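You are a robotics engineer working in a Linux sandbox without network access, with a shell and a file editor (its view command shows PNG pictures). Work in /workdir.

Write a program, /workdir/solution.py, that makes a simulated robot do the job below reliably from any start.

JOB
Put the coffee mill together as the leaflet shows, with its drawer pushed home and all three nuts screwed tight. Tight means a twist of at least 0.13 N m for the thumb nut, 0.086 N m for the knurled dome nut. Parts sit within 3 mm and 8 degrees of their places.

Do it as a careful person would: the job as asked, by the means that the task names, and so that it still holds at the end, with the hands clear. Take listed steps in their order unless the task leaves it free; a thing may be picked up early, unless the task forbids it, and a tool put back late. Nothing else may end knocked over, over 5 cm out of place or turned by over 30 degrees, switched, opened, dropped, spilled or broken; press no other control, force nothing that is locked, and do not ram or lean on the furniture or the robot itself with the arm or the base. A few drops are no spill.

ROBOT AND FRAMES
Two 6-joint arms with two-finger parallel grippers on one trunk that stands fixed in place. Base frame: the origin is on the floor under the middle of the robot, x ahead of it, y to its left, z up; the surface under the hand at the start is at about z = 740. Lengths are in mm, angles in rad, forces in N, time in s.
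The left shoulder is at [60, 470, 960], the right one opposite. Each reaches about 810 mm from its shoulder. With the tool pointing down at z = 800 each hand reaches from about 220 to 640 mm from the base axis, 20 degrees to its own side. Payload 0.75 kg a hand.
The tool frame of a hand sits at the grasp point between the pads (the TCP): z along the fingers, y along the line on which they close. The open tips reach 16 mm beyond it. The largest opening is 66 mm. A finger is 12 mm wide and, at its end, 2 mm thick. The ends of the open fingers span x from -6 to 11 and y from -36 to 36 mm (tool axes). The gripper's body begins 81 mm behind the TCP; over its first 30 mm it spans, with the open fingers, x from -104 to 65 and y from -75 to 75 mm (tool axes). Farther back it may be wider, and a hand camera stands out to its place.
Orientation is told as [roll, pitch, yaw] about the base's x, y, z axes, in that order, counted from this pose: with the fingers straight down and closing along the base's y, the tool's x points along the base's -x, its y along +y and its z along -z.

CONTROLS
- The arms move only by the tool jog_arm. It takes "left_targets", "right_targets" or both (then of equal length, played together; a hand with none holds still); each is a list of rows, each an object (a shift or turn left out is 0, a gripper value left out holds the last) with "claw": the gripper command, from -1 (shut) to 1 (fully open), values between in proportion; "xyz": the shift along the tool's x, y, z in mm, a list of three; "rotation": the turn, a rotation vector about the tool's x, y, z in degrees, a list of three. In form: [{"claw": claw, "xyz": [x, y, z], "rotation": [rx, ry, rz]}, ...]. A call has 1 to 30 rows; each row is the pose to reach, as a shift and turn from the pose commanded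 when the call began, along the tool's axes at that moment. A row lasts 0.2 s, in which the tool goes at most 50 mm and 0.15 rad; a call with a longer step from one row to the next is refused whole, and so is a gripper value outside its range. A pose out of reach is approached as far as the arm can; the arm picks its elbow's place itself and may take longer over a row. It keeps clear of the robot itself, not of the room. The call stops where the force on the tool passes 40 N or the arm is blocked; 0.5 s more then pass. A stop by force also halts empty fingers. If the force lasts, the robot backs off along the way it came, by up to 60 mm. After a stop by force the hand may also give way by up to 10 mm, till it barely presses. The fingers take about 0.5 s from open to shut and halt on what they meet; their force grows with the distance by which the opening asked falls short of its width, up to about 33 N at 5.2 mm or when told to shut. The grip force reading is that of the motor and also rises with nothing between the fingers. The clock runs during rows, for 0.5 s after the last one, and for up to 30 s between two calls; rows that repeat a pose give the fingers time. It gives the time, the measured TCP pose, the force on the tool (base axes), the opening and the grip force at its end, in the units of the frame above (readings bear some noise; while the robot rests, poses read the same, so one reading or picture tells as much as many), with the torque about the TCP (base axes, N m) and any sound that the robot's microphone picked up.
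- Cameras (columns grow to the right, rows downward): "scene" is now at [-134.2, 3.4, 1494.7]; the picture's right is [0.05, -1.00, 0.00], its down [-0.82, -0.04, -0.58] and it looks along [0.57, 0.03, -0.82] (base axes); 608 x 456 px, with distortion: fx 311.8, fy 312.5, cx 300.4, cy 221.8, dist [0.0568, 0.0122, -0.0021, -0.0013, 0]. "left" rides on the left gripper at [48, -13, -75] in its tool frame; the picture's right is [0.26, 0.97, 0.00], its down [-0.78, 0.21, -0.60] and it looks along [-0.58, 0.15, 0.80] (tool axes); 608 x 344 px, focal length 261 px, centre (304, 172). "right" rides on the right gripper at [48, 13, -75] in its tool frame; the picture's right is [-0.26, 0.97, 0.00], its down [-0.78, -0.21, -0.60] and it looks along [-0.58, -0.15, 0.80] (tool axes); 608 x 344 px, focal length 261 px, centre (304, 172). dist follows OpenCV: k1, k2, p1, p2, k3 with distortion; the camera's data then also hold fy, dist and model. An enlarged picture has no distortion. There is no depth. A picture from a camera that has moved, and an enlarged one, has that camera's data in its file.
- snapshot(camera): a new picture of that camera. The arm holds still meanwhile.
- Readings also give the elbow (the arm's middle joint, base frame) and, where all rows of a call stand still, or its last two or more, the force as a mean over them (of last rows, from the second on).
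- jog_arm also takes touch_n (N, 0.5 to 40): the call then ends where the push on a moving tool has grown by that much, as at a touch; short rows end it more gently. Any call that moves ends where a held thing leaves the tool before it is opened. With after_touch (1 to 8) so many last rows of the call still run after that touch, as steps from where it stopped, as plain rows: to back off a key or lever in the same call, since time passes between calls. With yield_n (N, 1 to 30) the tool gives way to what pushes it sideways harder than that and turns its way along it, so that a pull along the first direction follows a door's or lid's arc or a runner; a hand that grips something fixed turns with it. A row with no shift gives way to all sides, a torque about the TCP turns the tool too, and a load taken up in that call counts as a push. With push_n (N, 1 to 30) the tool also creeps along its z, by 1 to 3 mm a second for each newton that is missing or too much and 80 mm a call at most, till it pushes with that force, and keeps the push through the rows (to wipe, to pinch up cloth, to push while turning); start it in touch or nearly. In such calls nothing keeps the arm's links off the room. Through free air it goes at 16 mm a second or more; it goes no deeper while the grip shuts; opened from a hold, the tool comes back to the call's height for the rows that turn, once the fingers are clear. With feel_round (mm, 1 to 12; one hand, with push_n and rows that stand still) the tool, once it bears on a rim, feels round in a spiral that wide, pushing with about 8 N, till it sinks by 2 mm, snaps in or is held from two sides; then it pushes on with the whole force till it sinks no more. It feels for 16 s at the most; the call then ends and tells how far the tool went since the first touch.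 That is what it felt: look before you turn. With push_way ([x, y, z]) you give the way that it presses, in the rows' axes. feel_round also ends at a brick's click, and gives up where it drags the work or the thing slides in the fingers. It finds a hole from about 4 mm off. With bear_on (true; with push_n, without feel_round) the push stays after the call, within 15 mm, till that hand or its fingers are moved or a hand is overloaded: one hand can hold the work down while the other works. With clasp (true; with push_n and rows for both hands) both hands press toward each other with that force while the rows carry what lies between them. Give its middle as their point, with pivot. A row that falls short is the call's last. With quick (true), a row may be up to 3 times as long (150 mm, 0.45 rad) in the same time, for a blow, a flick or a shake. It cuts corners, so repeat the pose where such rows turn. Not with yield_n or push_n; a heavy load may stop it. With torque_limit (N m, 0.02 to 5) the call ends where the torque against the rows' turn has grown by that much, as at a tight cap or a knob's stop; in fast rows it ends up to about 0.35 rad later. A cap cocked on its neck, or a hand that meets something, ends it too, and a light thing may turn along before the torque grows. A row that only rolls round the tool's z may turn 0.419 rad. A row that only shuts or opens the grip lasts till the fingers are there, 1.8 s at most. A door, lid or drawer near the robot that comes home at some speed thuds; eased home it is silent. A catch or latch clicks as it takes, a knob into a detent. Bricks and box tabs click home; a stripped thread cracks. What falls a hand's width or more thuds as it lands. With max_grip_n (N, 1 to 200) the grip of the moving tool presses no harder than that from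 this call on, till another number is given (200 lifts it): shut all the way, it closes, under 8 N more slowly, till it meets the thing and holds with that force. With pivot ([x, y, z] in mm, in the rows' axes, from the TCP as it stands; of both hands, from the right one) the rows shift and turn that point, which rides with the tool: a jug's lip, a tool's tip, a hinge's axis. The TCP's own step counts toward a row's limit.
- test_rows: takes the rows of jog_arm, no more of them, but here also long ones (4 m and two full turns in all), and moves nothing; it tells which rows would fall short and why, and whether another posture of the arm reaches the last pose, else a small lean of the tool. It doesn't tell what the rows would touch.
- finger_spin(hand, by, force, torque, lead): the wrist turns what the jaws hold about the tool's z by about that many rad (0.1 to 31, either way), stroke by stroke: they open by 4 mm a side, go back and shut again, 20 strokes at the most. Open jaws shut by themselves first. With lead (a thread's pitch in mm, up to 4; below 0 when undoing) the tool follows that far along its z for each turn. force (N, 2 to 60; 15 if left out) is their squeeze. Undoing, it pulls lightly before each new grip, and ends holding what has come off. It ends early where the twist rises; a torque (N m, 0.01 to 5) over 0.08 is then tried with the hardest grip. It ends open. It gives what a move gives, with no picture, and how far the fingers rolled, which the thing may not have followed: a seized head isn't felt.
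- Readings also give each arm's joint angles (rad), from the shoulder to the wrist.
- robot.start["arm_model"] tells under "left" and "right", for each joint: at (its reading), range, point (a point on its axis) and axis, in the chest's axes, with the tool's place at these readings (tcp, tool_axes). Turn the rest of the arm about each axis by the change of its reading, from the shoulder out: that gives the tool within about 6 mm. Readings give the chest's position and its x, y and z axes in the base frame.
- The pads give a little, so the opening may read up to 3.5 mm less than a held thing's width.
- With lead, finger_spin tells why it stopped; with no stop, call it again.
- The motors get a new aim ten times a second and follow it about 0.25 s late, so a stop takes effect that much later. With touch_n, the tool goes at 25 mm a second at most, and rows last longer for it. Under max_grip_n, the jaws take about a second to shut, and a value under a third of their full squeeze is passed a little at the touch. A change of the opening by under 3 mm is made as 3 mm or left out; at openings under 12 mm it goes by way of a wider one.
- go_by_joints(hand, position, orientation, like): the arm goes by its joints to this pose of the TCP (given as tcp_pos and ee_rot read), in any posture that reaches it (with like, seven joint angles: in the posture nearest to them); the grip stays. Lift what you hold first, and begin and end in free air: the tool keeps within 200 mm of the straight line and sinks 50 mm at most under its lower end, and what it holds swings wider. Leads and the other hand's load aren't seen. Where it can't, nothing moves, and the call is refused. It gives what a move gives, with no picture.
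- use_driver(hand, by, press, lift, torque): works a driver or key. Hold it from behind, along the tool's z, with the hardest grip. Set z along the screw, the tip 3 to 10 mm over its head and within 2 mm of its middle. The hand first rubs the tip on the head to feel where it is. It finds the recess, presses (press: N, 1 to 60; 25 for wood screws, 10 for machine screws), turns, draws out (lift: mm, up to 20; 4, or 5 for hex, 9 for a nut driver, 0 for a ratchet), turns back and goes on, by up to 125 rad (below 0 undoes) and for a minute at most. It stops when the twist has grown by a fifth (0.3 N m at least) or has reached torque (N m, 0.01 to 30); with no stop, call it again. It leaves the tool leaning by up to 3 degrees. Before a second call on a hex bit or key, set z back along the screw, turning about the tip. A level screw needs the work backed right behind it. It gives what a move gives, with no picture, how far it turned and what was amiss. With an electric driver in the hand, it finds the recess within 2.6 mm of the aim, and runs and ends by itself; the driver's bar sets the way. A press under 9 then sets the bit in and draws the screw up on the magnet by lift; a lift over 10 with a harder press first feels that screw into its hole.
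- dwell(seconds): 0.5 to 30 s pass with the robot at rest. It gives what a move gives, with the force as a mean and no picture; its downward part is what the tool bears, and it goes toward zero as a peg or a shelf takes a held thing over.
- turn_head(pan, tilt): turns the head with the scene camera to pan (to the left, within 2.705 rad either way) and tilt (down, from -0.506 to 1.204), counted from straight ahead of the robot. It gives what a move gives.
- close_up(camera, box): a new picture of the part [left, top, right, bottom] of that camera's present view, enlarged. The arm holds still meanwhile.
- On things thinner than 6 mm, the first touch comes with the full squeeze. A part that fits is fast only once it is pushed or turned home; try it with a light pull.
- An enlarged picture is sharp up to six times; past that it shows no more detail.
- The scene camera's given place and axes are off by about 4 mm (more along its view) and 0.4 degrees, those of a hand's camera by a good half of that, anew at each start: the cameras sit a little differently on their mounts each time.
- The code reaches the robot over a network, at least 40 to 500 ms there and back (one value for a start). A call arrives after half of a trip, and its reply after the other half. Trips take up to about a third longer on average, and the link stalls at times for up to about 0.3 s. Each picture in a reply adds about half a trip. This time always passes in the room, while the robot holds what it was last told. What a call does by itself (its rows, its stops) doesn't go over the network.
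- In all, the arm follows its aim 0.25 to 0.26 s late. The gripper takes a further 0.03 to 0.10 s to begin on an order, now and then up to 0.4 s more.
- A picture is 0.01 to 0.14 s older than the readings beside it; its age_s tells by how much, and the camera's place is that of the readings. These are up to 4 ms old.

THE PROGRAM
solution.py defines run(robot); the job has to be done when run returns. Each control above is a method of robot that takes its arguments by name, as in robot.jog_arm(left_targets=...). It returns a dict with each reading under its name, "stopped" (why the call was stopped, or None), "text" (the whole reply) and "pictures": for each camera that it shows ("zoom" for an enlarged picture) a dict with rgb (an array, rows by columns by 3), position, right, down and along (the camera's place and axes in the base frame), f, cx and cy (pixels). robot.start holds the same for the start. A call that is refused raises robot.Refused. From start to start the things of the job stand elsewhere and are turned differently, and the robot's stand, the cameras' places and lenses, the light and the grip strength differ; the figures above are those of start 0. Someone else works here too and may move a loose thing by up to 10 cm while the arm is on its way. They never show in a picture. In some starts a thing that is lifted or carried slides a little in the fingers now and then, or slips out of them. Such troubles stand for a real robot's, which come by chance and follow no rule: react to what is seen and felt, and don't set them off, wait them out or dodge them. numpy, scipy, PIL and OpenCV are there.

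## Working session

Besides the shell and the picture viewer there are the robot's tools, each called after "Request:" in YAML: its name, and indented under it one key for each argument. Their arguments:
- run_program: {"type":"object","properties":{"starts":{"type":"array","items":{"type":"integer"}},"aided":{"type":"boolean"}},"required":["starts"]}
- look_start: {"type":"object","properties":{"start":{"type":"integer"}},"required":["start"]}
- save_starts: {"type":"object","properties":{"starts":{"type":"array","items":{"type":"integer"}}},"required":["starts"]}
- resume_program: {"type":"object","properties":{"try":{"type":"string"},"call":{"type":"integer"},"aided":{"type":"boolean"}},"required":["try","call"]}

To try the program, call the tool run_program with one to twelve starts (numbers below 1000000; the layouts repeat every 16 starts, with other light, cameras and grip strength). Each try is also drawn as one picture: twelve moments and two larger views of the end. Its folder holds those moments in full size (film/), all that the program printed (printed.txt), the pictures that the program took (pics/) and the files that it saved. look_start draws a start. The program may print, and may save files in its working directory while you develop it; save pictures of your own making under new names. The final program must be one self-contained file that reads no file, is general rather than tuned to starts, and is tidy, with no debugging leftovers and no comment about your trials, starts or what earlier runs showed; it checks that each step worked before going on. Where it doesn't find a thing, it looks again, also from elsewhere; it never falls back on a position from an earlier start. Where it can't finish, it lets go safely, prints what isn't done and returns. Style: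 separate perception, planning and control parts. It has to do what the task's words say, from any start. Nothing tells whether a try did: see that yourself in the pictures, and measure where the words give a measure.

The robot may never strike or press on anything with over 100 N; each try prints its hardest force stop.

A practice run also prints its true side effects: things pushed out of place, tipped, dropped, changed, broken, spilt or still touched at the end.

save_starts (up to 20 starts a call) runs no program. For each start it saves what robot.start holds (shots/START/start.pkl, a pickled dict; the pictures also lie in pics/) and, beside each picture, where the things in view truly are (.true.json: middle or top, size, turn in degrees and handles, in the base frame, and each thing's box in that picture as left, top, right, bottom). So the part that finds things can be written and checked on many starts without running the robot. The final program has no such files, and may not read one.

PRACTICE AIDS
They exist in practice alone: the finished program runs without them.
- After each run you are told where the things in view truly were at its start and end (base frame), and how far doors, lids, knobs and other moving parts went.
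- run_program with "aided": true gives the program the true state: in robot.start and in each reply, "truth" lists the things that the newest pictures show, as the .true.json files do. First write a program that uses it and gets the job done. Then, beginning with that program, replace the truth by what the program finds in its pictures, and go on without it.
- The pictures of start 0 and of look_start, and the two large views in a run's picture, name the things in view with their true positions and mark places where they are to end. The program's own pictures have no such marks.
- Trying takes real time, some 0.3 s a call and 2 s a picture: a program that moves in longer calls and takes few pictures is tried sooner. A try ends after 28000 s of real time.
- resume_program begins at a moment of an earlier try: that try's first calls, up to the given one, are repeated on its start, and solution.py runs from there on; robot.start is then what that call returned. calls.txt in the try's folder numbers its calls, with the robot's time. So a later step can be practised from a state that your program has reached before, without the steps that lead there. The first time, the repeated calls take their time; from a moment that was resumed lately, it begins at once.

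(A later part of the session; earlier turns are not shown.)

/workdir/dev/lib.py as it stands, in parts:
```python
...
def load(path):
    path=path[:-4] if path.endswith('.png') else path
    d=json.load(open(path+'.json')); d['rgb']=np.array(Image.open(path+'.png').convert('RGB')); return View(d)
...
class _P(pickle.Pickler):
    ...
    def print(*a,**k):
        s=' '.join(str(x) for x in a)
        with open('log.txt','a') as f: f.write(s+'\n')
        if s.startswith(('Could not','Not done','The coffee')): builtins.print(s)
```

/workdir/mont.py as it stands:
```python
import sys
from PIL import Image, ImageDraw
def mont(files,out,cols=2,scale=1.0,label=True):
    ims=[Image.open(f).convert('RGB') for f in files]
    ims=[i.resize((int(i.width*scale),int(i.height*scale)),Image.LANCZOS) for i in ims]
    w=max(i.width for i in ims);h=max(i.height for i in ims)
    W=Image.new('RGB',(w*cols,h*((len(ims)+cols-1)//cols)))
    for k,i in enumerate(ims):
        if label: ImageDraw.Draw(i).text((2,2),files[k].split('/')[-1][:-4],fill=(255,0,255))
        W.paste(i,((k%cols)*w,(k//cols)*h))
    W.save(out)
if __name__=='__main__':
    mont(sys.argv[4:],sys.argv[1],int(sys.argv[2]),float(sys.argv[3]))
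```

```bash
cd /workdir && cat src/f_plan.py
```

```text
# =============================================================================
# Planning: room for the hand, grips and ways.
# =============================================================================


class Solid:
    """Convex pieces that move together, to measure their distance from other things."""

    def __init__(self, *pieces):
        self.pieces = [np.reshape(piece, (-1, 3)) for piece in pieces]
        self.corners = np.concatenate(self.pieces)
        self.planes = [np.unique(ConvexHull(piece).equations.round(3), axis=0).astype(np.float32) for piece in self.pieces]

    def distance(self, points, limit):
        """The distance to the nearest of the points, negative inside, and limit at the most."""
        for piece, planes in zip(self.pieces, self.planes):
            near = points[np.all((points > piece.min(0) - limit) & (points < piece.max(0) + limit), axis=1)]
            if len(near):
                limit = min(limit, float((near @ planes[:, :3].T + planes[:, 3]).max(1).min()))
        return limit


FULL_OPENING = 66.0


def hand_solid(opening, *loads):
    """The gripper in the tool frame, with the boxes round what it carries: pairs of a mesh and its pose."""
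    finger = finger_lofts(opening, -72.0)[0]
    carried = [apply(pose, block(*zip(mesh.corners.min(0), mesh.corners.max(0)))) for mesh, pose in loads]
    return Solid(finger, finger * [1, -1, 1], block((-104, 65), (-75, 75), (-200, -81)),
                 block((-30, 65), (-45, 45), (-81, -68)), *carried)


@lru_cache(maxsize=16)
def bare_hand(opening):
    return hand_solid(opening)


ROBOT_PLATE = Mesh(block((150, 182), (-320, 320), (800, 835)))


class Room:
    """Bodies on the table that a hand has to keep clear of."""

    def __init__(self, bodies, boards=()):
        self.boards = boards
        self.points = np.concatenate([ROBOT_PLATE.skin, *(apply(pose, mesh.skin) for mesh, pose in bodies)])

    def floor(self, points, border=0.0):
        """The height of the table or board under each point."""
        heights = np.full(len(points), TABLE_Z)
        for mesh, pose in self.boards:
            over = np.all(np.abs(apply(inverse(pose), points)[:, :2]) < mesh.corners.max(0)[:2] + border, axis=1)
            heights[over] = BOARD_Z
        return heights

    def headroom(self, solid, pose, border=3.0):
        corners = apply(pose, solid.corners)
        return float((corners[:, 2] - self.floor(corners, border)).min())

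    def depth_of(self, body):
        """How far a body lies below the top of what stands within its outline."""
        corners = apply(body[1], body[0].corners)
        walls = ConvexHull(corners[:, :2]).equations
        within = (self.points[:, :2] @ walls[:, :2].T + walls[:, 2]).max(1) < 0.0
        return max(0.0, self.points[within, 2].max(initial=0.0) - corners[:, 2].min())

    def clearance(self, solid, pose, limit=20.0):
        corners = apply(pose, solid.corners)
        near = np.all((self.points > corners.min(0) - limit) & (self.points < corners.max(0) + limit), axis=1)
        return solid.distance(apply(inverse(pose), self.points[near]).astype(np.float32), limit)


def strain(arm, pose):
    """How awkward a pose, or each of many, is for an arm: 0 for an easy one, infinite where it is out of reach."""
    stretch = np.linalg.norm(arm.reach(pose), axis=-1)
    _, _, _, roll, bend, twist = np.moveaxis(np.abs(arm.solve(pose)), -1, 0)
    excess = np.array([(stretch - 500) / 60, (stretch - 560) / 20, (0.7 - bend) / 0.25, (twist - 2.5) / 0.4])
    beyond = (stretch > 597) | (bend < 0.3) | (bend > 2.1) | (roll > 1.7) | (twist > 2.9)
    return np.where(beyond, np.inf, (np.maximum(excess, 0.0) ** 2).sum(0))


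class Grip:
    """The tool's pose in a part's frame, the width that it holds and the opening to come with."""

    def __init__(self, point, tips, azimuth, lean, width, opening, cost=0.0, middle=2.5, rest=HERE):
        """With the part resting so, the pads meet it at point and reach down to the height tips. A lean lowers the camera's side."""
        angle, spot = np.radians(lean), apply(rest, point)
        beyond = (spot[2] - tips - 5 * abs(np.sin(angle))) / np.cos(angle)
        self.pose = inverse(rest) @ shift(spot) @ turn(Z, azimuth) @ turn(Y, -lean) @ TOOL_DOWN @ shift(-middle, 0.0, beyond - 16.0)
        self.point, self.width, self.opening, self.up = point, width, opening, rest[2, :3]
        self.cost = cost + (lean / 25) ** 2

    def holds(self, opening):
        """Whether the part is between fingers that have shut to this opening."""
        return max(self.width - 4.0, self.width / 2) < opening < self.width + 2.0


LEANS = range(-30, 51, 5)
GRIPS = {
    "box": [Grip(apply(turn(Z, side), (0, 46.5, 82.5)), 76.5, side + flip, lean, 47, 63, side % 180 == 0)
            for side in range(0, 360, 90) for flip in (0, 180) for lean in LEANS],
    "drawer": [Grip((0, -17, 22), 12, 90, lean, 56, 66) for lean in LEANS],
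    "ring": [Grip((0, 0, 19.5), 13.5, azimuth, lean, 44, 62) for azimuth in range(30, 360, 60) for lean in LEANS],
    "spindle": [Grip((0, 0, 49), 49 - 7 * np.cos(np.radians(lean)) - 5 * np.sin(np.radians(lean)), azimuth, lean, 10, 40)
                for azimuth in range(0, 360, 15) for lean in range(0, 36, 5)],
    "hopper": [Grip((0, 0, 46.5), 37, side + off, lean, 22, 42, (off / 15) ** 2)
               for side in (90, 270) for off in (-30, -15, 0, 15, 30) for lean in LEANS if abs(off) + lean <= 60],
    "crank": [Grip((0, 0, 7), 2, side + off, lean, 20, 44, (off / 15) ** 2 + side / 90)
              for side in (0, 180) for off in (-30, -15, 0, 15, 30) for lean in LEANS if side == 0 or lean <= 35],
    "thumb nut": [Grip((0, 0, 10), 4, azimuth, lean, 19.5, 42) for azimuth in range(0, 360, 15) for lean in LEANS],
    "dome nut": [Grip((0, 0, 8), 2.5, azimuth, lean, 21.5, 44) for azimuth in range(0, 360, 15) for lean in LEANS]}
END_FOR_END = turn(X, 180, THUMB_NUT.middle)
SPARE_GRIPS = {
    "thumb nut": [Grip((0, 0, 5), 5, azimuth, lean, 19.5, 42, rest=END_FOR_END)
                  for azimuth, lean in ((180, -40), (180, -45), (0, 45), (0, 50))],
    "drawer": [Grip((0, y, 22), 12, azimuth, lean, 56, 66) for y in (-17, 9, 35) for azimuth in (90, 270) for lean in LEANS]
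    + [Grip((*point, 25), 18, azimuth + flip, lean, 3.8, 24, 1.5) for point, azimuth in (((0, 55), 0), ((26, 12), 90), ((-26, 12), 90))
       for flip in (0, 180) for lean in range(-30, 36, 5)],
    "crank": [Grip((80, 0, 25), 16, azimuth, lean, 23.5, 44, 1.0) for azimuth in range(0, 360, 30) for lean in LEANS]
    + [Grip((x, 0, width / 2), 4, azimuth, lean, width, width + 20, 1.0, rest=stance.pose) for x, width in ((0, 12), (40, 4.5))
       for stance in KINDS["crank"].stances[1:] for azimuth in (0, 180) for lean in range(-30, 31, 5)]}


def add_lying_grips(name, point, width):
    """A part that has fallen over is taken by a round place, from its top end at a slant, so that the hand can stand it up.
    Where that cannot be done, it is first moved by any grip, also with the hand canted to one side."""
    kind, spares = KINDS[name], SPARE_GRIPS.setdefault(name, [])
    for rest in (stance.pose for stance in kind.stances[1:]):
        top = heading(rest[:3, 2])
        GRIPS[name] += [Grip(point, 2.5, top + 180, lean, width, width + 22, rest=rest) for lean in (45, 50) if kind.rolls]
        spares += [Grip(point, 2.5, top + side, lean, width, width + 22, rest=rest) for side in (0, 180) for lean in LEANS]
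        for side, lean, cant in product((0, 180), (-25, 0, 20, 35), (-42, -30, -15, 0, 15, 30, 42)):
            grip = Grip(point, apply(rest, point)[2] - 4.0, top + side, lean, width, width + 12, 2.0 + (cant / 20) ** 2, rest=rest)
            grip.pose = turn(Z, cant, point) @ grip.pose
            spares.append(grip)


add_lying_grips("spindle", (0, 0, 49), 10)
add_lying_grips("crank", (80, 0, 23), 23.5)
add_lying_grips("thumb nut", (0, 0, 8), 19.5)
add_lying_grips("dome nut", (0, 0, 7.5), 21.5)
STAND_OFF = 65.0
DRAWER_PUSH = Grip((0, -38, 19), 16.5, 90, 30, 30, 30, middle=-1.33)


def backed(pose, distance):
    return pose @ shift(0.0, 0.0, -distance)


def raised(pose, height):
    return shift(0.0, 0.0, height) @ pose


def crowding(room, grip, tool):
    """How narrow it is for the open hand on its way to a grip: 0 in the open, infinite where it would hit."""
    solid = bare_hand(grip.opening)
    gap_left = min(room.clearance(solid, backed(tool, distance), 15.0) for distance in (0.0, 20.0, STAND_OFF))
    if gap_left < 2.5 or room.headroom(solid, tool) < -4.0:
        return np.inf
    return ((15.0 - gap_left) / 6) ** 2 + sum(2.0 for border in (7.0, 12.0) if room.headroom(solid, tool, border) < -4.0)


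def arc(first, last, lift):
    """Joint angles from 0 to 1 along a way that the shoulder raises by lift rad in between."""
    def course(share):
        rise = lift * min(1.0, share / 0.2, (1 - share) / 0.2)
        ahead = np.clip((share - 0.15) / 0.7, 0.0, 1.0) if lift else share
        return first + (last - first) * ahead + rise * np.array([0.0, -1.0, 0.0, 0.0, 0.6, 0.0])

    return course


def plan_way(arm, room, solid, first, last):
    """The lowest arc between two postures that is nowhere nearer to things than at its ends, or than 25 mm."""
    def gaps(course):
        poses = [arm.forward(course(share)) for share in np.linspace(0.0, 1.0, 25)]
        return np.array([min(room.clearance(solid, pose, 25.0), room.headroom(solid, pose)) for pose in poses])

    best = None
    for lift in (0.0, 0.06, 0.12, 0.2, 0.3, 0.4):
        course = arc(first, last, lift)
        along = gaps(course)
        wanted = np.minimum(np.minimum(along[0] + np.arange(25) * 3.0, along[-1] + np.arange(25)[::-1] * 3.0), 25.0)
        short = (wanted - along).max()
        if best is None or short < best[0]:
            best = short, course
        if short < 2.0:
            break
    return best[1]


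BOX_SOLID = Solid(block((-70, 70), (-70, 70), (0, LID_Z)))
WORK_X, WORK_Y, WORK_YAW = 303.0, -80.0, 180.0


def level(pose):
    """A pose of the box as it stands on the table."""
    middle = apply(pose, Z * LID_Z)
    return upright(middle[0], middle[1], TABLE_Z, yaw_of(pose))


def plan_box_way(box, room):
    """The poses that draw the box out from between the boards and turn it to where both hands reach it."""
    start, yaw, best = box[:2, 3], yaw_of(box), (np.inf, None)
    angle = wrap(WORK_YAW - yaw)
    for aside in (0.0, 15.0, -15.0, 35.0, -35.0, 55.0):
        goal = np.array([WORK_X, WORK_Y + aside])
        narrow = (45.0 - room.clearance(BOX_SOLID, upright(*goal, TABLE_Z, WORK_YAW), 45.0)) / 6
        for slant in (0.0, 0.1, -0.1, 0.25, -0.25):
            out = np.array([WORK_X, start[1] + slant * (start[0] - WORK_X)]) if start[0] > WORK_X + 25 else start
            draw = np.linspace(0, 1, 1 + int(length(out - start) / 15), endpoint=False)
            swivel = np.linspace(0, 1, 2 + int(max(length(goal - out) / 15, abs(angle) / 8)))
            way = ([upright(*(start + (out - start) * s), TABLE_Z, yaw) for s in draw]
                   + [upright(*(out + (goal - out) * s), TABLE_Z, yaw + angle * s) for s in swivel])
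            cost = narrow + abs(aside) / 10 + abs(slant) * 4 + max(20.0 - room.clearance(BOX_SOLID, pose) for pose in way[2:] or way)
            best = min(best, (cost, way), key=lambda choice: choice[0])
    return best[1]


def plan_box_stroke(arms, way, room):
    """The arm and grip that take the box farthest along a way, and the poses up to there."""
    best = (np.inf, None, None, None)
    for name, arm in arms.items():
        for grip in GRIPS["box"]:
            tools = np.array(way) @ grip.pose
            worst = strain(arm, tools[0]) + 0.3 * strain(arm, backed(tools[0], STAND_OFF))
            jumps = np.abs(np.diff(arm.solve(tools)[:, 5])) > 1.0
            count = np.argmax(np.r_[False, jumps | (strain(arm, tools[1:]) > max(worst, 6.0)), True])
            cost = grip.cost + worst + 0.5 * (len(way) - count) + 3.0 * (count < len(way))
            if count > 1 and cost < best[0]:
                cost += crowding(room, grip, way[0] @ grip.pose)
                best = min(best, (cost, name, grip, way[:count]), key=lambda choice: choice[0])
    return best[1:]


EYE = np.array([48.0, 0.0, -75.0])


def plan_viewpoint(arms, spot, distance, room, screens=()):
    """The arm and pose from which a hand's camera sees, between the open fingers, round a spot that screens may hide."""
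    def cost(choice):
        name, aside, lean = choice
        pose = pose_for(*choice)
        if strain(arms[name], pose) > 50 or room.clearance(bare_hand(FULL_OPENING), pose, 30.0) < 30.0:
            return np.inf
        hidden = np.zeros(len(around), bool)
        for mesh, place in screens:
            hidden |= mesh.hides(apply(inverse(place) @ pose, EYE), apply(inverse(place), around))
        return strain(arms[name], pose) + abs(lean) / 20 + abs(aside) / 60 + 20.0 * hidden.mean()

    def pose_for(name, aside, lean):
        facing = turn(Z, heading(spot - arms[name].shoulder) + aside)
        return shift(spot) @ facing @ turn(Y, -lean) @ TOOL_DOWN @ shift(distance * 0.5, 0, -distance)

    around = spot + np.concatenate([circle(10.0, 0.0, 4), circle(25.0, 0.0, 8), circle(50.0, 0.0, 12)])
    best = min(product(arms, range(-120, 121, 30), range(-20, 50, 10)), key=cost)
    return best[0], pose_for(*best)


def plan_search(bench, guess):
    """The spots round which a part is looked for: where the head has seen it, behind the mill, on its lid, and all over the table."""
    middle, height = bench.box.middle, (TABLE_Z + BOARD_Z) / 2
    behind = middle + unit((middle - bench.head[:3, 3]) * [1, 1, 0]) * 110.0
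    spots = [*([guess.middle] if guess else []), behind, *product((540.0, 320.0), (-290.0, 0.0, 290.0))]
    return [*(np.r_[spot[:2], height] for spot in spots), np.r_[middle[:2], TABLE_Z + LID_Z]]


def seats(place, step):
    """A part's place in the box's frame, in each of the turns that will do."""
    return [place @ turn(Z, angle) for angle in np.arange(0.0, 360.0, step)]


class Thread:
    """How a nut is screwed down: to what height, with what twist, by which hands, and how their fingers stand over its seat."""

    def __init__(self, seat, least, wanted, hands, tips, headings):
        self.seat, self.least, self.wanted = seat, least, wanted
        self.hands, self.tips, self.headings = hands, tips, headings


class Step:
    """A part with its places and the way that it goes in. At each gate, so many mm short of its place, it enters something."""

    def __init__(self, name, places, way, above, gates, point=ORIGIN, thread=None):
        self.name, self.places, self.way = name, places, np.array(way, float)
        self.above, self.gates, self.point, self.thread = above, gates, np.array(point, float), thread

    def miss(self, place, pose):
        """How far a part is beside its way to a place, and how far short of that place."""
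        miss = apply(pose, self.point) - apply(place, self.point)
        return length(miss - self.way * (miss @ self.way)), float(-miss @ self.way)

    def short_of(self, place, distance):
        return shift(-self.way * distance) @ place

    def hitches(self, place):
        """Poses in which the part may be found instead: on its way in, turned beside its seat, or down its thread."""
        distances = range(0, 88, 4) if self.name == "drawer" else (-3.0, -6.0) if self.thread else (0.0, *self.gates)
        turns = range(-30, 31, 10) if self.name in ("ring", "hopper") else (0,)
        return [self.short_of(place, distance) @ turn(Z, angle) for distance in distances for angle in turns]


CRANK_Z = 146.0
CRANK_DROOP = turn(Y, 8.0, (6.0, 0.0, 0.0))
STUD_THREAD = Thread(90.7, 0.13, 0.21, ("left", "right"), 7.5, (45, 225))
SPINDLE_THREAD = Thread(CRANK_Z + 13, 0.086, 0.18, ("right",), 4.0, range(0, 360, 15))
STEPS = [Step("drawer", [shift(0, -29.0, 9.5)], Y, 111.4, [88.0], (0, 57, 0)),
         Step("ring", seats(shift(0, 0, POCKET_Z), 60), -Z, 32.0, [11.3]),
         Step("spindle", seats(shift(0, 0, 60.7), 15), -Z, 54.0, [24.0, 14.0]),
         Step("hopper", seats(upright(0, 0, LID_Z + 1, 45), 180), -Z, 98.0, [40.5, 15.7], (0, 0, 30)),
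         Step("thumb nut", seats(shift(STUD_XY, STUD_XY, 96.9), 15), -Z, 24.0, [5.8], thread=STUD_THREAD),
         Step("thumb nut", seats(shift(-STUD_XY, -STUD_XY, 96.9), 15), -Z, 24.0, [5.8], thread=STUD_THREAD),
         Step("crank", seats(shift(0, 0, CRANK_Z), 60), -Z, 38.0, [22.2, 11.4]),
         Step("dome nut", seats(shift(0, 0, CRANK_Z + 16.8), 15), -Z, 22.0, [5.4], thread=SPINDLE_THREAD)]
BLOCK_HEADING = 70.0
SPINDLE_PLAY = 0.8


def plan_places(step, bench):
    """A step's places, as what is already fitted has left them."""
    if step.name == "crank":
        places = [turn(Z, yaw_of(bench.part("spindle").pose)) @ place for place in step.places]
        return [place for place in places if 30 <= (yaw_of(bench.box.pose @ place) - BLOCK_HEADING) % 360 < 150]
    if step.name == "dome nut":
        return [shift(bench.part("crank").pose[:3, 0] * [1, 1, 0] * SPINDLE_PLAY) @ place for place in step.places]
    return step.places


def plan_block(box):
    """The pose in which a level hand's shut fingers stand in the way of the crank's knob."""
    return shift(box[:3, 3]) @ turn(Z, BLOCK_HEADING) @ shift(71.0, 0.0, CRANK_Z + 12) @ turn(Y, 88) @ TOOL_DOWN


STROKE = 45.0
PIVOT = np.array([2.5, 0.0, 10.0])


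def plan_strokes(arms, box, seat, thread):
    """The arm that turns a nut, and its tool's pose in the box's frame halfway through a stroke."""
    def cost(choice):
        arm, ends = arms[choice[0]], np.array([box @ choice[1] @ turn(Z, angle, PIVOT) for angle in (-STROKE, 0.0, STROKE)])
        return (strain(arm, ends) + (arm.solve(ends)[:, 5] / 2) ** 2).sum() + 2.0 * (choice[0] == "left")

    stances = [upright(*seat + Z * thread.tips, angle) @ TOOL_DOWN @ shift(-PIVOT[0], 0.0, -16.0) for angle in thread.headings]
    return min(product(arms, stances), key=cost)


def plan_place(arm, held, goals, room, opening, onward=0.0):
    """The cost and the number of the goal at which a part that is held so is best put down."""
    solid, best, tools = bare_hand(opening), (np.inf, 0), np.array(goals) @ inverse(held)
    costs = onward + strain(arm, tools) + 0.5 * strain(arm, raised(tools, 40.0)) + (arm.solve(tools)[:, 5] / 2) ** 2
    for number in np.argsort(costs):
        if costs[number] >= best[0]:
            break
        gap_left = room.clearance(solid, tools[number], 10.0) if room.headroom(solid, tools[number]) > -4.0 else -np.inf
        if gap_left > -2.5:
            best = min(best, (costs[number] + ((10.0 - gap_left) / 4) ** 2, number))
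    return best


def grip_costs(arm, poses, grips):
    """How awkward it is for an arm to take a part at each of some poses by each of some grips, and to put it down there."""
    tools = np.array(poses)[:, None] @ np.array([grip.pose for grip in grips])
    costs = np.array([strain(arm, row) + 0.3 * strain(arm, backed(row, STAND_OFF)) for row in tools]) + [grip.cost for grip in grips]
    suited = np.array(poses)[:, 2, :3] @ np.array([grip.up for grip in grips]).T > 0.64
    return np.where(suited, costs, np.inf), np.where(tools[..., 2, 2] < -0.6, costs, np.inf)


def plan_pick(arms, thing, grips, goals, room, onward=0.0):
    """The cost, arm and grip with which a part is best taken to one of some goals."""
    choices = [(cost, name, grip) for name, arm in arms.items()
               for cost, grip in zip(grip_costs(arm, [thing.pose], grips)[0][0], grips)]
    best = (np.inf, None, None)
    for cost, name, grip in sorted(choices, key=lambda choice: choice[0]):
        if cost + np.min(onward) >= best[0]:
            break
        cost += crowding(room, grip, thing.pose @ grip.pose)
        if cost < best[0]:
            cost += plan_place(arms[name], inverse(grip.pose), goals, room, grip.width, onward)[0]
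            best = min(best, (cost, name, grip), key=lambda choice: choice[0])
    return best


REGRIP = 10.0
REST_SPOTS = ((330.0, 240.0), (290.0, 90.0), (320.0, -270.0))


def list_rests(kind, room):
    """Poses in which a part can be put down on the free table."""
    taken = cKDTree(np.concatenate([room.points, *(apply(pose, mesh.skin) for mesh, pose in room.boards)])[:, :2])
    grid = np.array(list(product(np.arange(280.0, 381.0, 10.0), np.arange(-380.0, 381.0, 10.0))))
    lack = np.maximum(kind.mesh.radius + 25.0 - taken.query(grid)[0], 0.0)
    spots = [grid[np.argmin(np.linalg.norm(grid - spot, axis=1) + 20.0 * lack)] for spot in REST_SPOTS]
    return [upright(*spot, TABLE_Z, yaw) @ stance.centred(kind.mesh) for spot in spots for stance in kind.stances for yaw in range(0, 360, 15)]


def plan_rests(arms, kind, goals, room):
    """Where a part can be put down to be taken anew, and the cost from each such pose on to one of some goals."""
    rests = list_rests(kind, room)
    grips = GRIPS[kind.name] + SPARE_GRIPS.get(kind.name, [])
    takes, puts = np.stack([grip_costs(arm, rests, grips) for arm in arms.values()], 1)
    onward = np.array([[plan_place(arm, inverse(grip.pose), goals, room, grip.width)[0] if grip in GRIPS[kind.name] else np.inf
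                        for grip in grips] for arm in arms.values()])
    for _ in range(2):
        totals = (takes + onward[:, None]).min(0)
        costs = REGRIP + totals.min(1) + [crowding(room, grips[k], rest @ grips[k].pose) for rest, k in zip(rests, totals.argmin(1))]
        onward = np.minimum(onward, (puts + costs[:, None]).min(1))
    return rests, costs


def plan_turn_over(arms, kind, pose, room):
    """A thumb nut that stands at a pose, counted as upside down and as turned so that a hand can lay it on its side."""
    rests, onward = plan_rests(arms, kind, seats(pose, 15), room)
    things = [Thing(kind, seat @ END_FOR_END) for seat in seats(pose, 15)]
    return min(things, key=lambda thing: plan_pick(arms, thing, SPARE_GRIPS[kind.name], rests, room, onward)[0])
```

```bash
cd /workdir && cat src/c_fit.py; cat dev/lib.py dev/full.py
```

```text
# =============================================================================
# Perception: fitting the shapes to the edges in pictures.
# =============================================================================


class View:
    """A picture without distortion, with its camera's pose."""

    def __init__(self, picture):
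        self.rgb = np.asarray(picture["rgb"])
        self.size = np.array(self.rgb.shape[1::-1])
        self.focal = float(picture["f"])
        self.centre = np.array([picture["cx"], picture["cy"]], float) - 0.5
        axes = np.stack([picture["right"], picture["down"], picture["along"]], 1)
        self.pose = pose_of(Rotation.from_matrix(axes).as_matrix(), picture["position"])
        self.screens = []
        self._slopes = {}

    @property
    def eye(self):
        return self.pose[:3, 3]

    @cached_property
    def edge_map(self):
        return EdgeMap(self)

    def project(self, points):
        local = apply(inverse(self.pose), points)
        return self.centre + self.focal * local[..., :2] / np.maximum(local[..., 2:], 1.0)

    def rays(self, pixels):
        flat = (np.asarray(pixels, float) - self.centre) / self.focal
        return unit(np.concatenate([flat, np.ones_like(flat[..., :1])], -1) @ self.pose[:3, :3].T)

    def on_level(self, pixels, z):
        rays = self.rays(pixels)
        return self.eye + rays * (z - self.eye[2]) / rays[..., 2:]

    def holds(self, pixels, border=2):
        return np.all((pixels >= border) & (pixels <= self.size - 1 - border), axis=-1)

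    def slopes(self, blur):
        """The relative change of each colour per pixel, to the right and downwards."""
        if blur not in self._slopes:
            light = cv2.GaussianBlur(np.log(self.rgb.astype(np.float32) + 25.0), (0, 0), blur)
            self._slopes[blur] = [cv2.Scharr(light, -1, *way) * (blur / 13.0) for way in ((1, 0), (0, 1))]
        return self._slopes[blur]

    def halved(self):
        right, down, along, position = self.pose[:3].T
        return View({"rgb": cv2.pyrDown(self.rgb), "f": self.focal / 2, "cx": self.centre[0] / 2 + 0.5, "cy": self.centre[1] / 2 + 0.5,
                     "right": right, "down": down, "along": along, "position": position})

    def forget(self):
        """Frees what has been worked out from the picture."""
        self._slopes = {}
        self.__dict__.pop("edge_map", None)

    def hidden(self, points, bodies):
        hidden = np.zeros(len(points), bool)
        for mesh, pose in bodies:
            back, rest = inverse(pose), np.flatnonzero(~hidden)
            hidden[rest] = mesh.hides(apply(back, self.eye), apply(back, points[rest]))
        return hidden


class Outline:
    """Evenly spaced points on the lines that some bodies show in a view."""

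    def __init__(self, view, bodies, screens=(), spacing=5.0, most=700):
        ends, owners, numbers = [], [], []
        for k, (mesh, pose) in enumerate(bodies):
            edges = mesh.outline(apply(inverse(pose), view.eye))
            ends.append(apply(pose, mesh.corners[mesh.edges[edges]]))
            owners.append(np.full(len(edges), k))
            numbers.append(edges)
        ends, owners, numbers = np.concatenate(ends), np.concatenate(owners), np.concatenate(numbers)
        ahead = ((ends - view.eye) @ view.pose[:3, 2]).min(1) > 5.0
        spans = np.linalg.norm(np.diff(view.project(ends), axis=1)[:, 0], axis=1)
        total = np.r_[0.0, np.cumsum(np.minimum(spans, 2000.0) * ahead)]
        marks = np.arange(spacing / 2, total[-1], max(spacing, total[-1] / (4 * most)))
        edge = np.searchsorted(total, marks, side="right") - 1
        share = (marks - total[edge]) / (total[edge + 1] - total[edge])
        ways = ends[edge, 1] - ends[edge, 0]
        points = ends[edge, 0] + ways * share[:, None]
        keep = np.flatnonzero(view.holds(view.project(points), 3))
        keep = keep[::1 + len(keep) // (2 * most)]
        keep = keep[~view.hidden(points[keep], [*view.screens, *screens, *bodies])]
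        self.view, self.points = view, points[keep]
        self.owners, self.edges, self.shares = owners[edge[keep]], numbers[edge[keep]], share[keep]
        self.pixels = view.project(self.points)
        along = unit(view.project(self.points + unit(ways[keep]) * 0.1) - self.pixels)
        self.normals = along[:, ::-1] * [1.0, -1.0]

    def __len__(self):
        return len(self.points)

    def contrast(self, reach, blur):
        """How strong an edge along the line is at each pixel's step across it."""
        steps = np.arange(-reach, reach + 1)
        spots = (self.pixels[:, None] + self.normals[:, None] * steps[:, None]).astype(np.float32)
        side = (self.normals[:, None, ::-1] * [1.5, -1.5]).astype(np.float32)
        dx, dy = (sum(cv2.remap(slope, spots + k * side, None, cv2.INTER_LINEAR) for k in (-1, 0, 1)) / 3
                  for slope in self.view.slopes(blur))
        nx, ny = self.normals.T[:, :, None, None]
        return np.linalg.norm(dx * nx + dy * ny, axis=2), np.linalg.norm(dy * nx - dx * ny, axis=2)

    def edges_near(self, reach, blur=1.0, count=4):
        """For each point the offsets and weights of the strongest edges within reach."""
        across, along = self.contrast(reach + 1, blur)
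        before, here, after = across[:, :-2], across[:, 1:-1], across[:, 2:]
        clear = np.maximum(here - 1.5 * along[:, 1:-1] - EDGE_FLOOR, 0.0) * ((here > before) & (here >= after))
        fine = 0.5 * (before - after) / np.minimum(before - 2 * here + after, -1e-9)
        best = np.argsort(-clear, axis=1)[:, :count]
        clear = np.take_along_axis(clear, best, 1)
        return best - reach + np.clip(np.take_along_axis(fine, best, 1), -0.5, 0.5), clear / (clear + EDGE_HALF)

    def leverage(self, origin):
        """How far each point moves across its line, in pixels, per step of the bodies."""
        axes = self.view.pose[:3, :3]
        local = (self.points - self.view.eye) @ axes
        depth = local[:, 2:]
        slant = -(self.normals * local[:, :2]).sum(1, keepdims=True) / depth
        push = (self.view.focal / depth * np.hstack([self.normals, slant])) @ axes.T
        return np.hstack([push, np.cross(self.points - origin, push)])


EDGE_FLOOR = 0.012
EDGE_HALF = 0.06


def doubt(mm, degrees, lever=(0.0, 0.0, 0.0)):
    """The covariance of a pose that may shift, and turn about a point at lever from its origin."""
    spread = np.diag(np.r_[np.ones(3) * mm, np.radians(np.ones(3) * degrees)])
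    spread[:3, 3:] = cross_matrix(np.asarray(lever, float)) @ spread[3:, 3:]
    return spread @ spread.T


class Fit:
    """A pose, with the share of its outline that lies on edges and what doubt is left."""

    def __init__(self, pose, score=0.0, count=0, covariance=None):
        self.pose, self.score, self.count, self.covariance = pose, score, count, covariance


def fit_pose(views, shape, start, covariance, prior=None, screens=(), reaches=(12, 8, 5, 3, 3)):
    """Moves a shape, a list of meshes with their poses in it, onto the edges in the views."""
    prior = start if prior is None else prior
    stiffness = np.linalg.inv(covariance)
    pose, score, count, normal = start, 0.0, 0, stiffness
    for reach in reaches:
        bodies = [(mesh, pose @ place) for mesh, place in shape]
        outlines = [line for line in (Outline(view, bodies, screens) for view in views) if len(line)]
        count = sum(map(len, outlines))
        if count < 12:
            return Fit(pose, 0.0, count, covariance)
        found = [line.edges_near(reach, 1.0 if reach < 10 else 1.6) for line in outlines]
        offsets, strengths = (np.concatenate(part) for part in zip(*found))
        leverage = np.concatenate([line.leverage(pose[:3, 3]) for line in outlines])
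        step, strain = np.zeros(6), gap(prior, pose)
        for width in np.geomspace(reach / 1.5, max(0.6, reach / 6), 6):
            misses = offsets - (leverage @ step)[:, None]
            weights = strengths * np.exp(-0.5 * (misses / width) ** 2)
            weights = weights / (weights.sum(1, keepdims=True) + 0.15)
            weights = weights * (0.25 / (width ** 2 + 0.3))
            normal = leverage.T @ (leverage * weights.sum(1, keepdims=True)) + stiffness
            step = np.linalg.solve(normal, leverage.T @ (weights * offsets).sum(1) - stiffness @ strain)
        misses = offsets - (leverage @ step)[:, None]
        score = float((strengths * np.exp(-0.5 * (misses / 1.0) ** 2)).max(1).mean())
        pose = moved(pose, step)
    return Fit(pose, score, count, np.linalg.inv(normal))


class EdgeMap:
    """A view's edges, sorted by direction and widened, to slide outlines over."""

    DIRECTIONS = 12

    def __init__(self, view, shrink=2):
        self.shrink = shrink
        dx, dy = view.slopes(1.0 if shrink < 3 else 1.6)
        xx, yy, xy = (cv2.GaussianBlur(np.einsum("ijk,ijk->ij", a, b), (0, 0), 1.0) for a, b in ((dx, dx), (dy, dy), (dx, dy)))
        even, odd = xx - yy, 2 * xy
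        size = np.hypot(even, odd) + 1e-12
        even, odd, strength = even / size, odd / size, np.maximum(np.sqrt(size) - 1.5 * EDGE_FLOOR, 0.0)
        strength /= strength + EDGE_HALF
        self.layers = np.zeros((self.DIRECTIONS, *strength[::shrink, ::shrink].shape), np.float32)
        for k, (cosine, sine, _) in enumerate(circle(0.5, 0.0, self.DIRECTIONS)):
            layer = strength * cv2.pow(cv2.addWeighted(even, cosine, odd, sine, 0.5), 6)
            layer = cv2.GaussianBlur(cv2.dilate(layer, np.ones((3, 3), np.uint8)), (0, 0), 0.6 * shrink)
            self.layers[k] = layer[::shrink, ::shrink]

    def slide(self, outline, reach):
        """The outline's mean match for every shift within reach pixels, and those shifts."""
        n = int(np.ceil(reach / self.shrink))
        height, width = self.layers.shape[1:]
        angles = np.arctan2(outline.normals[:, 1], outline.normals[:, 0])
        layers = np.round(angles * self.DIRECTIONS / np.pi).astype(int) % self.DIRECTIONS
        total = np.zeros((2 * n + 1, 2 * n + 1), np.float32)
        for layer, (x, y) in zip(layers, np.round(outline.pixels / self.shrink).astype(int)):
            left, top, right, bottom = max(x - n, 0), max(y - n, 0), min(x + n + 1, width), min(y + n + 1, height)
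            total[top - y + n:bottom - y + n, left - x + n:right - x + n] += self.layers[layer, top:bottom, left:right]
        return total / max(len(outline), 1), np.arange(-n, n + 1) * self.shrink

    def best_shifts(self, outline, reach, count=1):
        total, shifts = self.slide(outline, reach)
        rows, columns = np.nonzero(total >= cv2.dilate(total, np.ones((5, 5), np.uint8)))
        order = np.argsort(-total[rows, columns])[:count]
        return [(float(total[rows[k], columns[k]]), np.array([shifts[columns[k]], shifts[rows[k]]])) for k in order]


def fit_near(views, shape, expected, covariance, reach, screens=(), rolls=(-3.0, 0.0, 3.0), scales=(1.0,)):
    """Fits a shape that may lie up to reach mm beside where it is expected."""
    view, starts = views[0], []
    edges = view.edge_map
    middle = apply(expected @ shape[0][1], shape[0][0].middle)
    ray, pixel = middle - view.eye, view.project(middle)
    pixels = reach * view.focal / max(ray @ view.pose[:3, 2], 30.0)
    for roll in rolls:
        for scale in scales:
            pose = shift(ray * (scale - 1)) @ turn(ray, roll, middle) @ expected
            outline = Outline(view, [(mesh, pose @ place) for mesh, place in shape], screens, 6.0, 250)
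            for match, offset in edges.best_shifts(outline, pixels, 2):
                starts.append((match, shift(view.rays(pixel + offset) * length(ray) * scale - ray * scale) @ pose))
    starts.sort(key=lambda start: -start[0])
    fits = [fit_pose(views, shape, pose, covariance, expected, screens) for _, pose in starts[:3]]
    return max(fits, key=lambda fit: fit.score)


def fit_best(view, shape, guesses, covariance, reach, screens=(), least_count=20):
    """Fits a shape that lies within reach mm of one of many guesses."""
    starts = []
    for guess in guesses:
        middle = apply(guess @ shape[0][1], shape[0][0].middle)
        outline = Outline(view, [(mesh, guess @ place) for mesh, place in shape], screens, 6.0, 150)
        match = view.edge_map.best_shifts(outline, reach * view.focal / length(middle - view.eye))[0][0]
        starts.append((match * min(len(outline) / least_count, 1.0), guess))
    starts.sort(key=lambda start: -start[0])
    fits = [fit_near([view], shape, guess, covariance, reach, screens, (0.0,)) for _, guess in starts[:2]]
    return max(fits, key=lambda fit: fit.score * min(fit.count / least_count, 1.0))
import json, glob, pickle, sys, time, os
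from PIL import Image
for _f in sorted(glob.glob('/workdir/src/*.py')): exec(compile(open(_f).read(),_f,'exec'))
np.set_printoptions(precision=2,suppress=True,linewidth=200)
def load(path):
    path=path[:-4] if path.endswith('.png') else path
    d=json.load(open(path+'.json')); d['rgb']=np.array(Image.open(path+'.png').convert('RGB')); return View(d)
def draw(view,bodies,screens=(),scale=1,gamma=0.7,spacing=3,img=None,col=(0,255,0)):
    if img is None:
        img=(255*(view.rgb/255.)**gamma).astype(np.uint8); img=cv2.resize(img,None,fx=scale,fy=scale,interpolation=cv2.INTER_CUBIC)
    if bodies:
        o=Outline(view,bodies,screens,spacing=spacing,most=3000)
        for p in o.pixels:
            x,y=np.round((p+.5)*scale-.5).astype(int); img[y:y+(2 if scale>1.6 else 1),x:x+(2 if scale>1.6 else 1)]=col
    return img
def sheet(imgs,out,cols=2):
    h=max(i.shape[0] for i in imgs); w=max(i.shape[1] for i in imgs)
    W=np.zeros((h*((len(imgs)+cols-1)//cols),w*cols,3),np.uint8)
    for k,i in enumerate(imgs): W[(k//cols)*h:(k//cols)*h+i.shape[0],(k%cols)*w:(k%cols)*w+i.shape[1]]=i
    Image.fromarray(W).save(out)
def g6(a,b): return gap(a,b)*np.r_[1,1,1,57.3,57.3,57.3]
def true_pose(t,mesh):
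    """pose from a truth item (tilt direction unknown)"""
    T=upright(*t['centre'],t['yaw']); return T@shift(-mesh.middle)
def pack(v): return dict(rgb=v.rgb,f=v.focal,cx=v.centre[0]+.5,cy=v.centre[1]+.5,right=v.pose[:3,0],down=v.pose[:3,1],along=v.pose[:3,2],position=v.pose[:3,3])
_fit_near=fit_near; LOG={'n':0,'link':None,'on':True}
def fit_near(views,shape,expected,cov,reach,screens=(),*a,**k):
    f=_fit_near(views,shape,expected,cov,reach,screens,*a,**k)
    if LOG['on'] and sys._getframe(1).f_code.co_name!='fit_best' and sys._getframe(2).f_code.co_name!='fit_best':
        LOG['n']+=1; nm=[k.name for k in KINDS.values() if k.mesh is shape[0][0]]; nm=nm[0] if nm else 'other'
        print('  [%d] %s %.2f n%d'%(LOG['n'],nm,f.score,f.count),np.round(g6(expected,f.pose),1))
        os.makedirs('fits',exist_ok=True)
        im=draw(views[0],[(m,expected@p) for m,p in shape],screens,col=(255,0,255),spacing=9)
        Image.fromarray(draw(views[0],[(m,f.pose@p) for m,p in shape],screens,img=im,spacing=4)).save('fits/%03d.png'%LOG['n'])
    return f
_call=Link.call
def _counted(self,name,**k):
    self.count=getattr(self,'count',0)+1
    r=_call(self,name,**k)
    if r.get('truth'): self.truth=r['truth']
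    if r.get('stopped'): print('  STOP',self.count,name,r['stopped'])
    for line in r['text'].split('\n'):
        if 'sound' in line or 'heard' in line: print('  SOUND',self.count,line)
    return r
Link.call=_counted
def truth(job,*names):
    T=job.link.call('snapshot',camera='scene').get('truth',[])
    for t in T:
        if any(n in t['name'] for n in names): print('  TRUE',t['name'],t['centre'],t['yaw'],t.get('tilt'),{k:v for k,v in t.items() if k not in('name','centre','yaw','tilt','size','box','foot_top_z')})
    return T
class _P(pickle.Pickler):
    def persistent_id(s,o):
        if isinstance(o,Link): return 'link'
        for n,v in globals().items():
            if o is v and isinstance(v,(Mesh,type)): return 'g:'+n
        if isinstance(o,Kind): return 'k:'+o.name
        if isinstance(o,Mesh):
            for n,v in BOARDS.items():
                if o is v: return 'b:'+n
def save(job,tag):
    if job.bench: views,job.bench.views,job.bench.plan=job.bench.views,[],None
    with open(tag+'.pkl','wb') as f: _P(f).dump((job.link.count,job))
    job.bench.views=views
    print('== SAVED',tag,'call',job.link.count)
def restore(robot,path):
    link=Link(robot)
    class U(pickle.Unpickler):
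        def persistent_load(s,p): return link if p=='link' else {'g':globals(),'k':KINDS,'b':BOARDS}[p[0]][p[2:]]
    link.count,job=U(open(path,'rb')).load(); job.failures=0
    return job
def on_trouble(job):
    T=job.link.call('snapshot',camera='scene').get('truth',[])
    print('  TROUBLE call',job.link.count,'; '.join('%s %s y%s t%s'%(t['name'].split()[-2 if 'nut' in t['name'] else -1],[int(v) for v in t['centre']],t.get('yaw'),t.get('tilt')) for t in T if 'board' not in t['name']))
    if job.bench: save(job,'trouble%d'%job.link.count)
def on_done(job,name):
    print('DONE',name,'t=%d'%job.link.readings['time_s']); save(job,'t%02d'%[t[0] for t in TASKS].index(name))
import builtins
def quiet():
    global print
    def print(*a,**k):
        s=' '.join(str(x) for x in a)
        with open('log.txt','a') as f: f.write(s+'\n')
        if s.startswith(('Could not','Not done','The coffee')): builtins.print(s)
exec(open('/workdir/dev/lib.py').read()); exec(open('/workdir/dev/x.py').read()); quiet()
_locate=Hand.locate
def locate(self,view,shape,expected,own_doubt,reach,screens=(),least=0.35):
    global fit_near
    inner=fit_near
    def spy(views,shape,expected,cov,reach,screens,rolls,scales):
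        d=dict(view=pack(view),vs=list(view.screens),shape=shape,expected=expected,cov=cov,reach=reach,screens=screens,rolls=rolls,scales=scales)
        f=inner(views,shape,expected,cov,reach,screens,rolls,scales)
        if reach>12 and self.load:
            os.makedirs('dump',exist_ok=True); d.update(pose=f.pose,score=f.score,load=self.load.kind.name)
            d['vs']=[(None,p) for m,p in d['vs']]; d['opening']=self.opening
            with open('dump/%03d.pkl'%LOG['n'],'wb') as fh: _P(fh).dump(d)
        return f
    fit_near=spy
    try: return _locate(self,view,shape,expected,own_doubt,reach,screens,least)
    finally: fit_near=inner
Hand.locate=locate
```

```bash
cd /workdir && ls runs/053_start78/film; python3 mont.py pics/m.png 2 1.1 runs/053_start78/pics/{128,131,134,163}_zoom.png; for n in 128 131 134 149 163; do python3 - <<E
import json
d=json.load(open('runs/053_start78/pics/${n}_zoom.json'));print($n,{k:d[k] for k in ('position','along','f','cx','cy')})
E
done
```

```text
00_0s.png
01_29s.png
02_57s.png
03_81s.png
04_97s.png
05_122s.png
06_146s.png
07_184s.png
08_221s.png
09_278s.png
10_329s.png
11_400s.png
128 {'position': [547.8, 214.0, 878.4], 'along': [0.8084, -0.3219, -0.4929], 'f': 270.7, 'cx': 315.0, 'cy': 165.8}
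131 {'position': [265.6, -4.4, 978.7], 'along': [0.4804, -0.7515, -0.4522], 'f': 261.2, 'cx': 304.0, 'cy': 172.0}
134 {'position': [269.4, -11.3, 969.8], 'along': [0.4864, -0.7645, -0.4228], 'f': 261.2, 'cx': 304.0, 'cy': 172.0}
149 {'position': [264.6, -12.7, 970.5], 'along': [0.4762, -0.7668, -0.4303], 'f': 261.2, 'cx': 304.0, 'cy': 172.0}
163 {'position': [257.6, -13.2, 970.0], 'along': [0.472, -0.7668, -0.4351], 'f': 261.2, 'cx': 304.0, 'cy': 172.0}
```

View /workdir/pics/m.png

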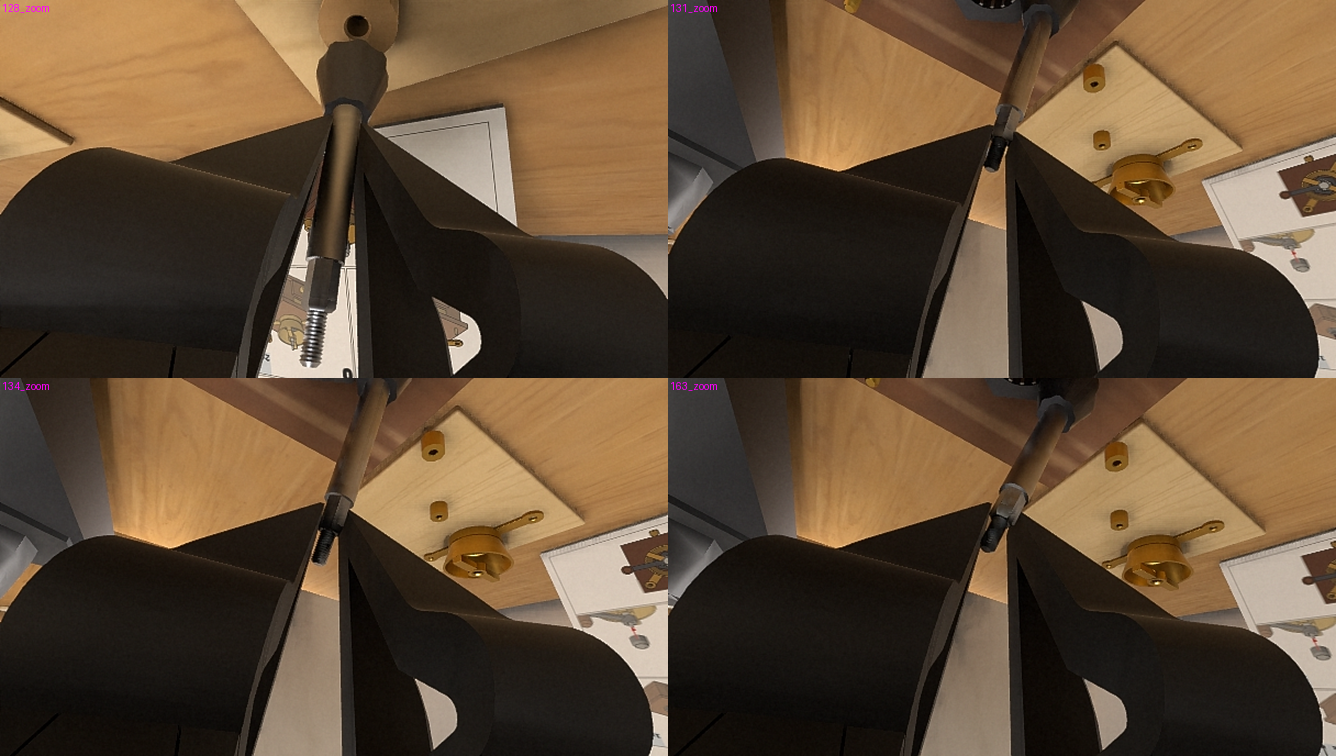

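```bash
cd /workdir && cat runs/053_start82/printed.txt; grep -n close_up runs/053_start82/calls.txt | tail -95 | awk '{printf "%s:%s ", $1, $2}'; echo; ls runs/053_start82/pics/*.png | sed 's/.*\///; s/_zoom.png//' | tail -100 | tr '\n' ' '
```

```text
Could not put on the second thumb nut: the thumb nut is not where it was.
Could not put on the crank: the crank is not seen in its place.
Could not put on the crank: no hand can take the crank.
Could not put on the crank: the crank is not between the fingers.
Could not put on the crank: the crank is not where it was.
Could not put on the crank: the crank is not between the fingers.
Not done: put on the crank, put on the dome nut, tighten the dome nut, turn the crank as the leaflet shows, see that the drawer is still home.
161:161:268.9 163:163:271.5 166:166:276.0 175:175:287.9 181:181:296.0 185:185:300.7 187:187:305.2 189:189:307.2 194:194:313.4 197:197:321.9 200:200:325.1 206:206:332.5 210:210:337.1 212:212:339.3 214:214:341.5 253:253:423.3 292:292:501.3 326:326:574.2 344:344:609.1 361:361:632.2 363:363:636.6 364:364:637.0 365:365:637.5 366:366:638.0 367:367:638.4 368:368:638.9 370:370:646.8 372:372:654.3 374:374:656.2 384:384:669.5 387:387:680.1 390:390:683.4 397:397:692.3 401:401:697.4 404:404:706.9 406:406:708.7 442:442:786.7 480:480:868.1 516:516:948.0 541:541:994.5 558:558:1021.0 560:560:1022.9 569:569:1035.5 571:571:1041.9 573:573:1044.0 580:580:1053.2 585:585:1059.6 587:587:1061.7 589:589:1064.3 593:593:1069.1 595:595:1075.0 596:596:1075.4 597:597:1075.9 598:598:1076.3 599:599:1076.8 600:600:1077.2 602:602:1084.9 604:604:1092.8 605:605:1093.2 606:606:1093.7 607:607:1094.2 608:608:1094.7 609:609:1095.1 611:611:1103.2 613:613:1110.7 615:615:1112.7 627:627:1131.2 628:628:1131.7 629:629:1132.2 630:630:1132.7 631:631:1133.1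 632:632:1133.6 634:634:1141.9 636:636:1143.9 637:637:1145.0 640:640:1152.8 642:642:1156.2 645:645:1162.9 647:647:1165.9 650:650:1171.0 653:653:1177.4 654:654:1178.7 656:656:1182.0 659:659:1188.1 660:660:1192.2 663:663:1211.5 665:665:1216.0 666:666:1216.5 667:667:1216.9 668:668:1217.4 669:669:1217.8 670:670:1218.3 672:672:1226.2 675:675:1238.9 677:677:1241.2 
164 168 173 175 186 190 192 195 205 212 216 218 220 226 229 232 239 243 245 247 290 333 369 388 406 408 409 410 411 412 413 415 418 420 430 433 436 444 448 451 453 491 531 568 594 612 614 623 625 627 635 640 642 644 648 650 651 652 653 654 655 657 659 660 661 662 663 664 666 669 671 683 684 685 686 687 688 690 692 693 696 698 701 703 707 710 711 713 716 717 720 722 723 724 725 726 727 729 733 735 
```

View /workdir/runs/053_start82/film.png

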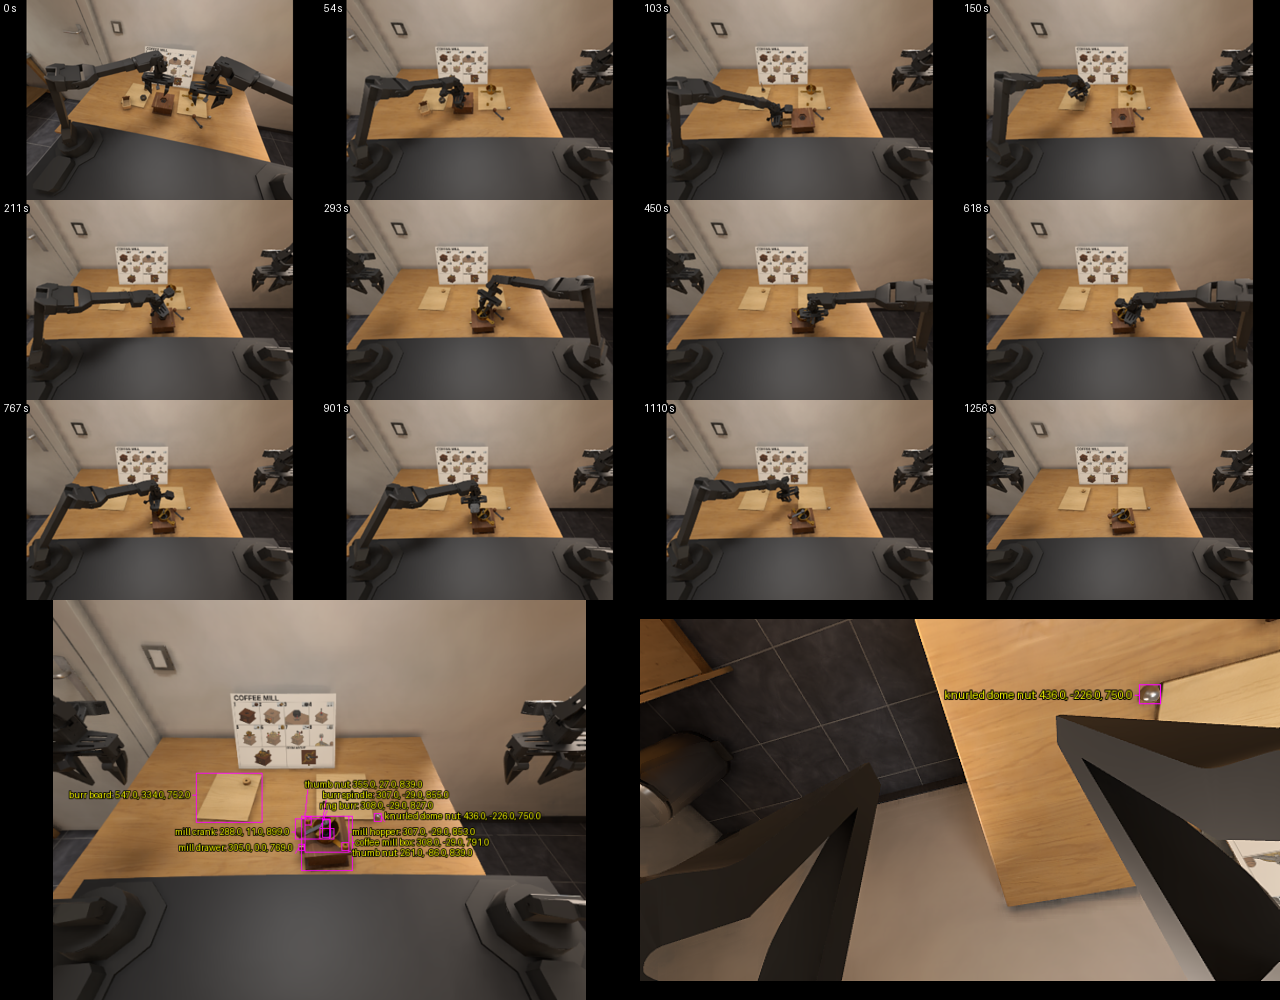

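```bash
cd /workdir && python3 mont.py pics/m.png 3 0.8 runs/053_start82/pics/{623,627,635,640,642,644,648,650,651,657,666,669}_zoom.png; ls runs/053_start82/pics/64*
```

```text
runs/053_start82/pics/640_zoom.json
runs/053_start82/pics/640_zoom.png
runs/053_start82/pics/642_zoom.json
runs/053_start82/pics/642_zoom.png
runs/053_start82/pics/644_zoom.json
runs/053_start82/pics/644_zoom.png
runs/053_start82/pics/648_zoom.json
runs/053_start82/pics/648_zoom.png
```

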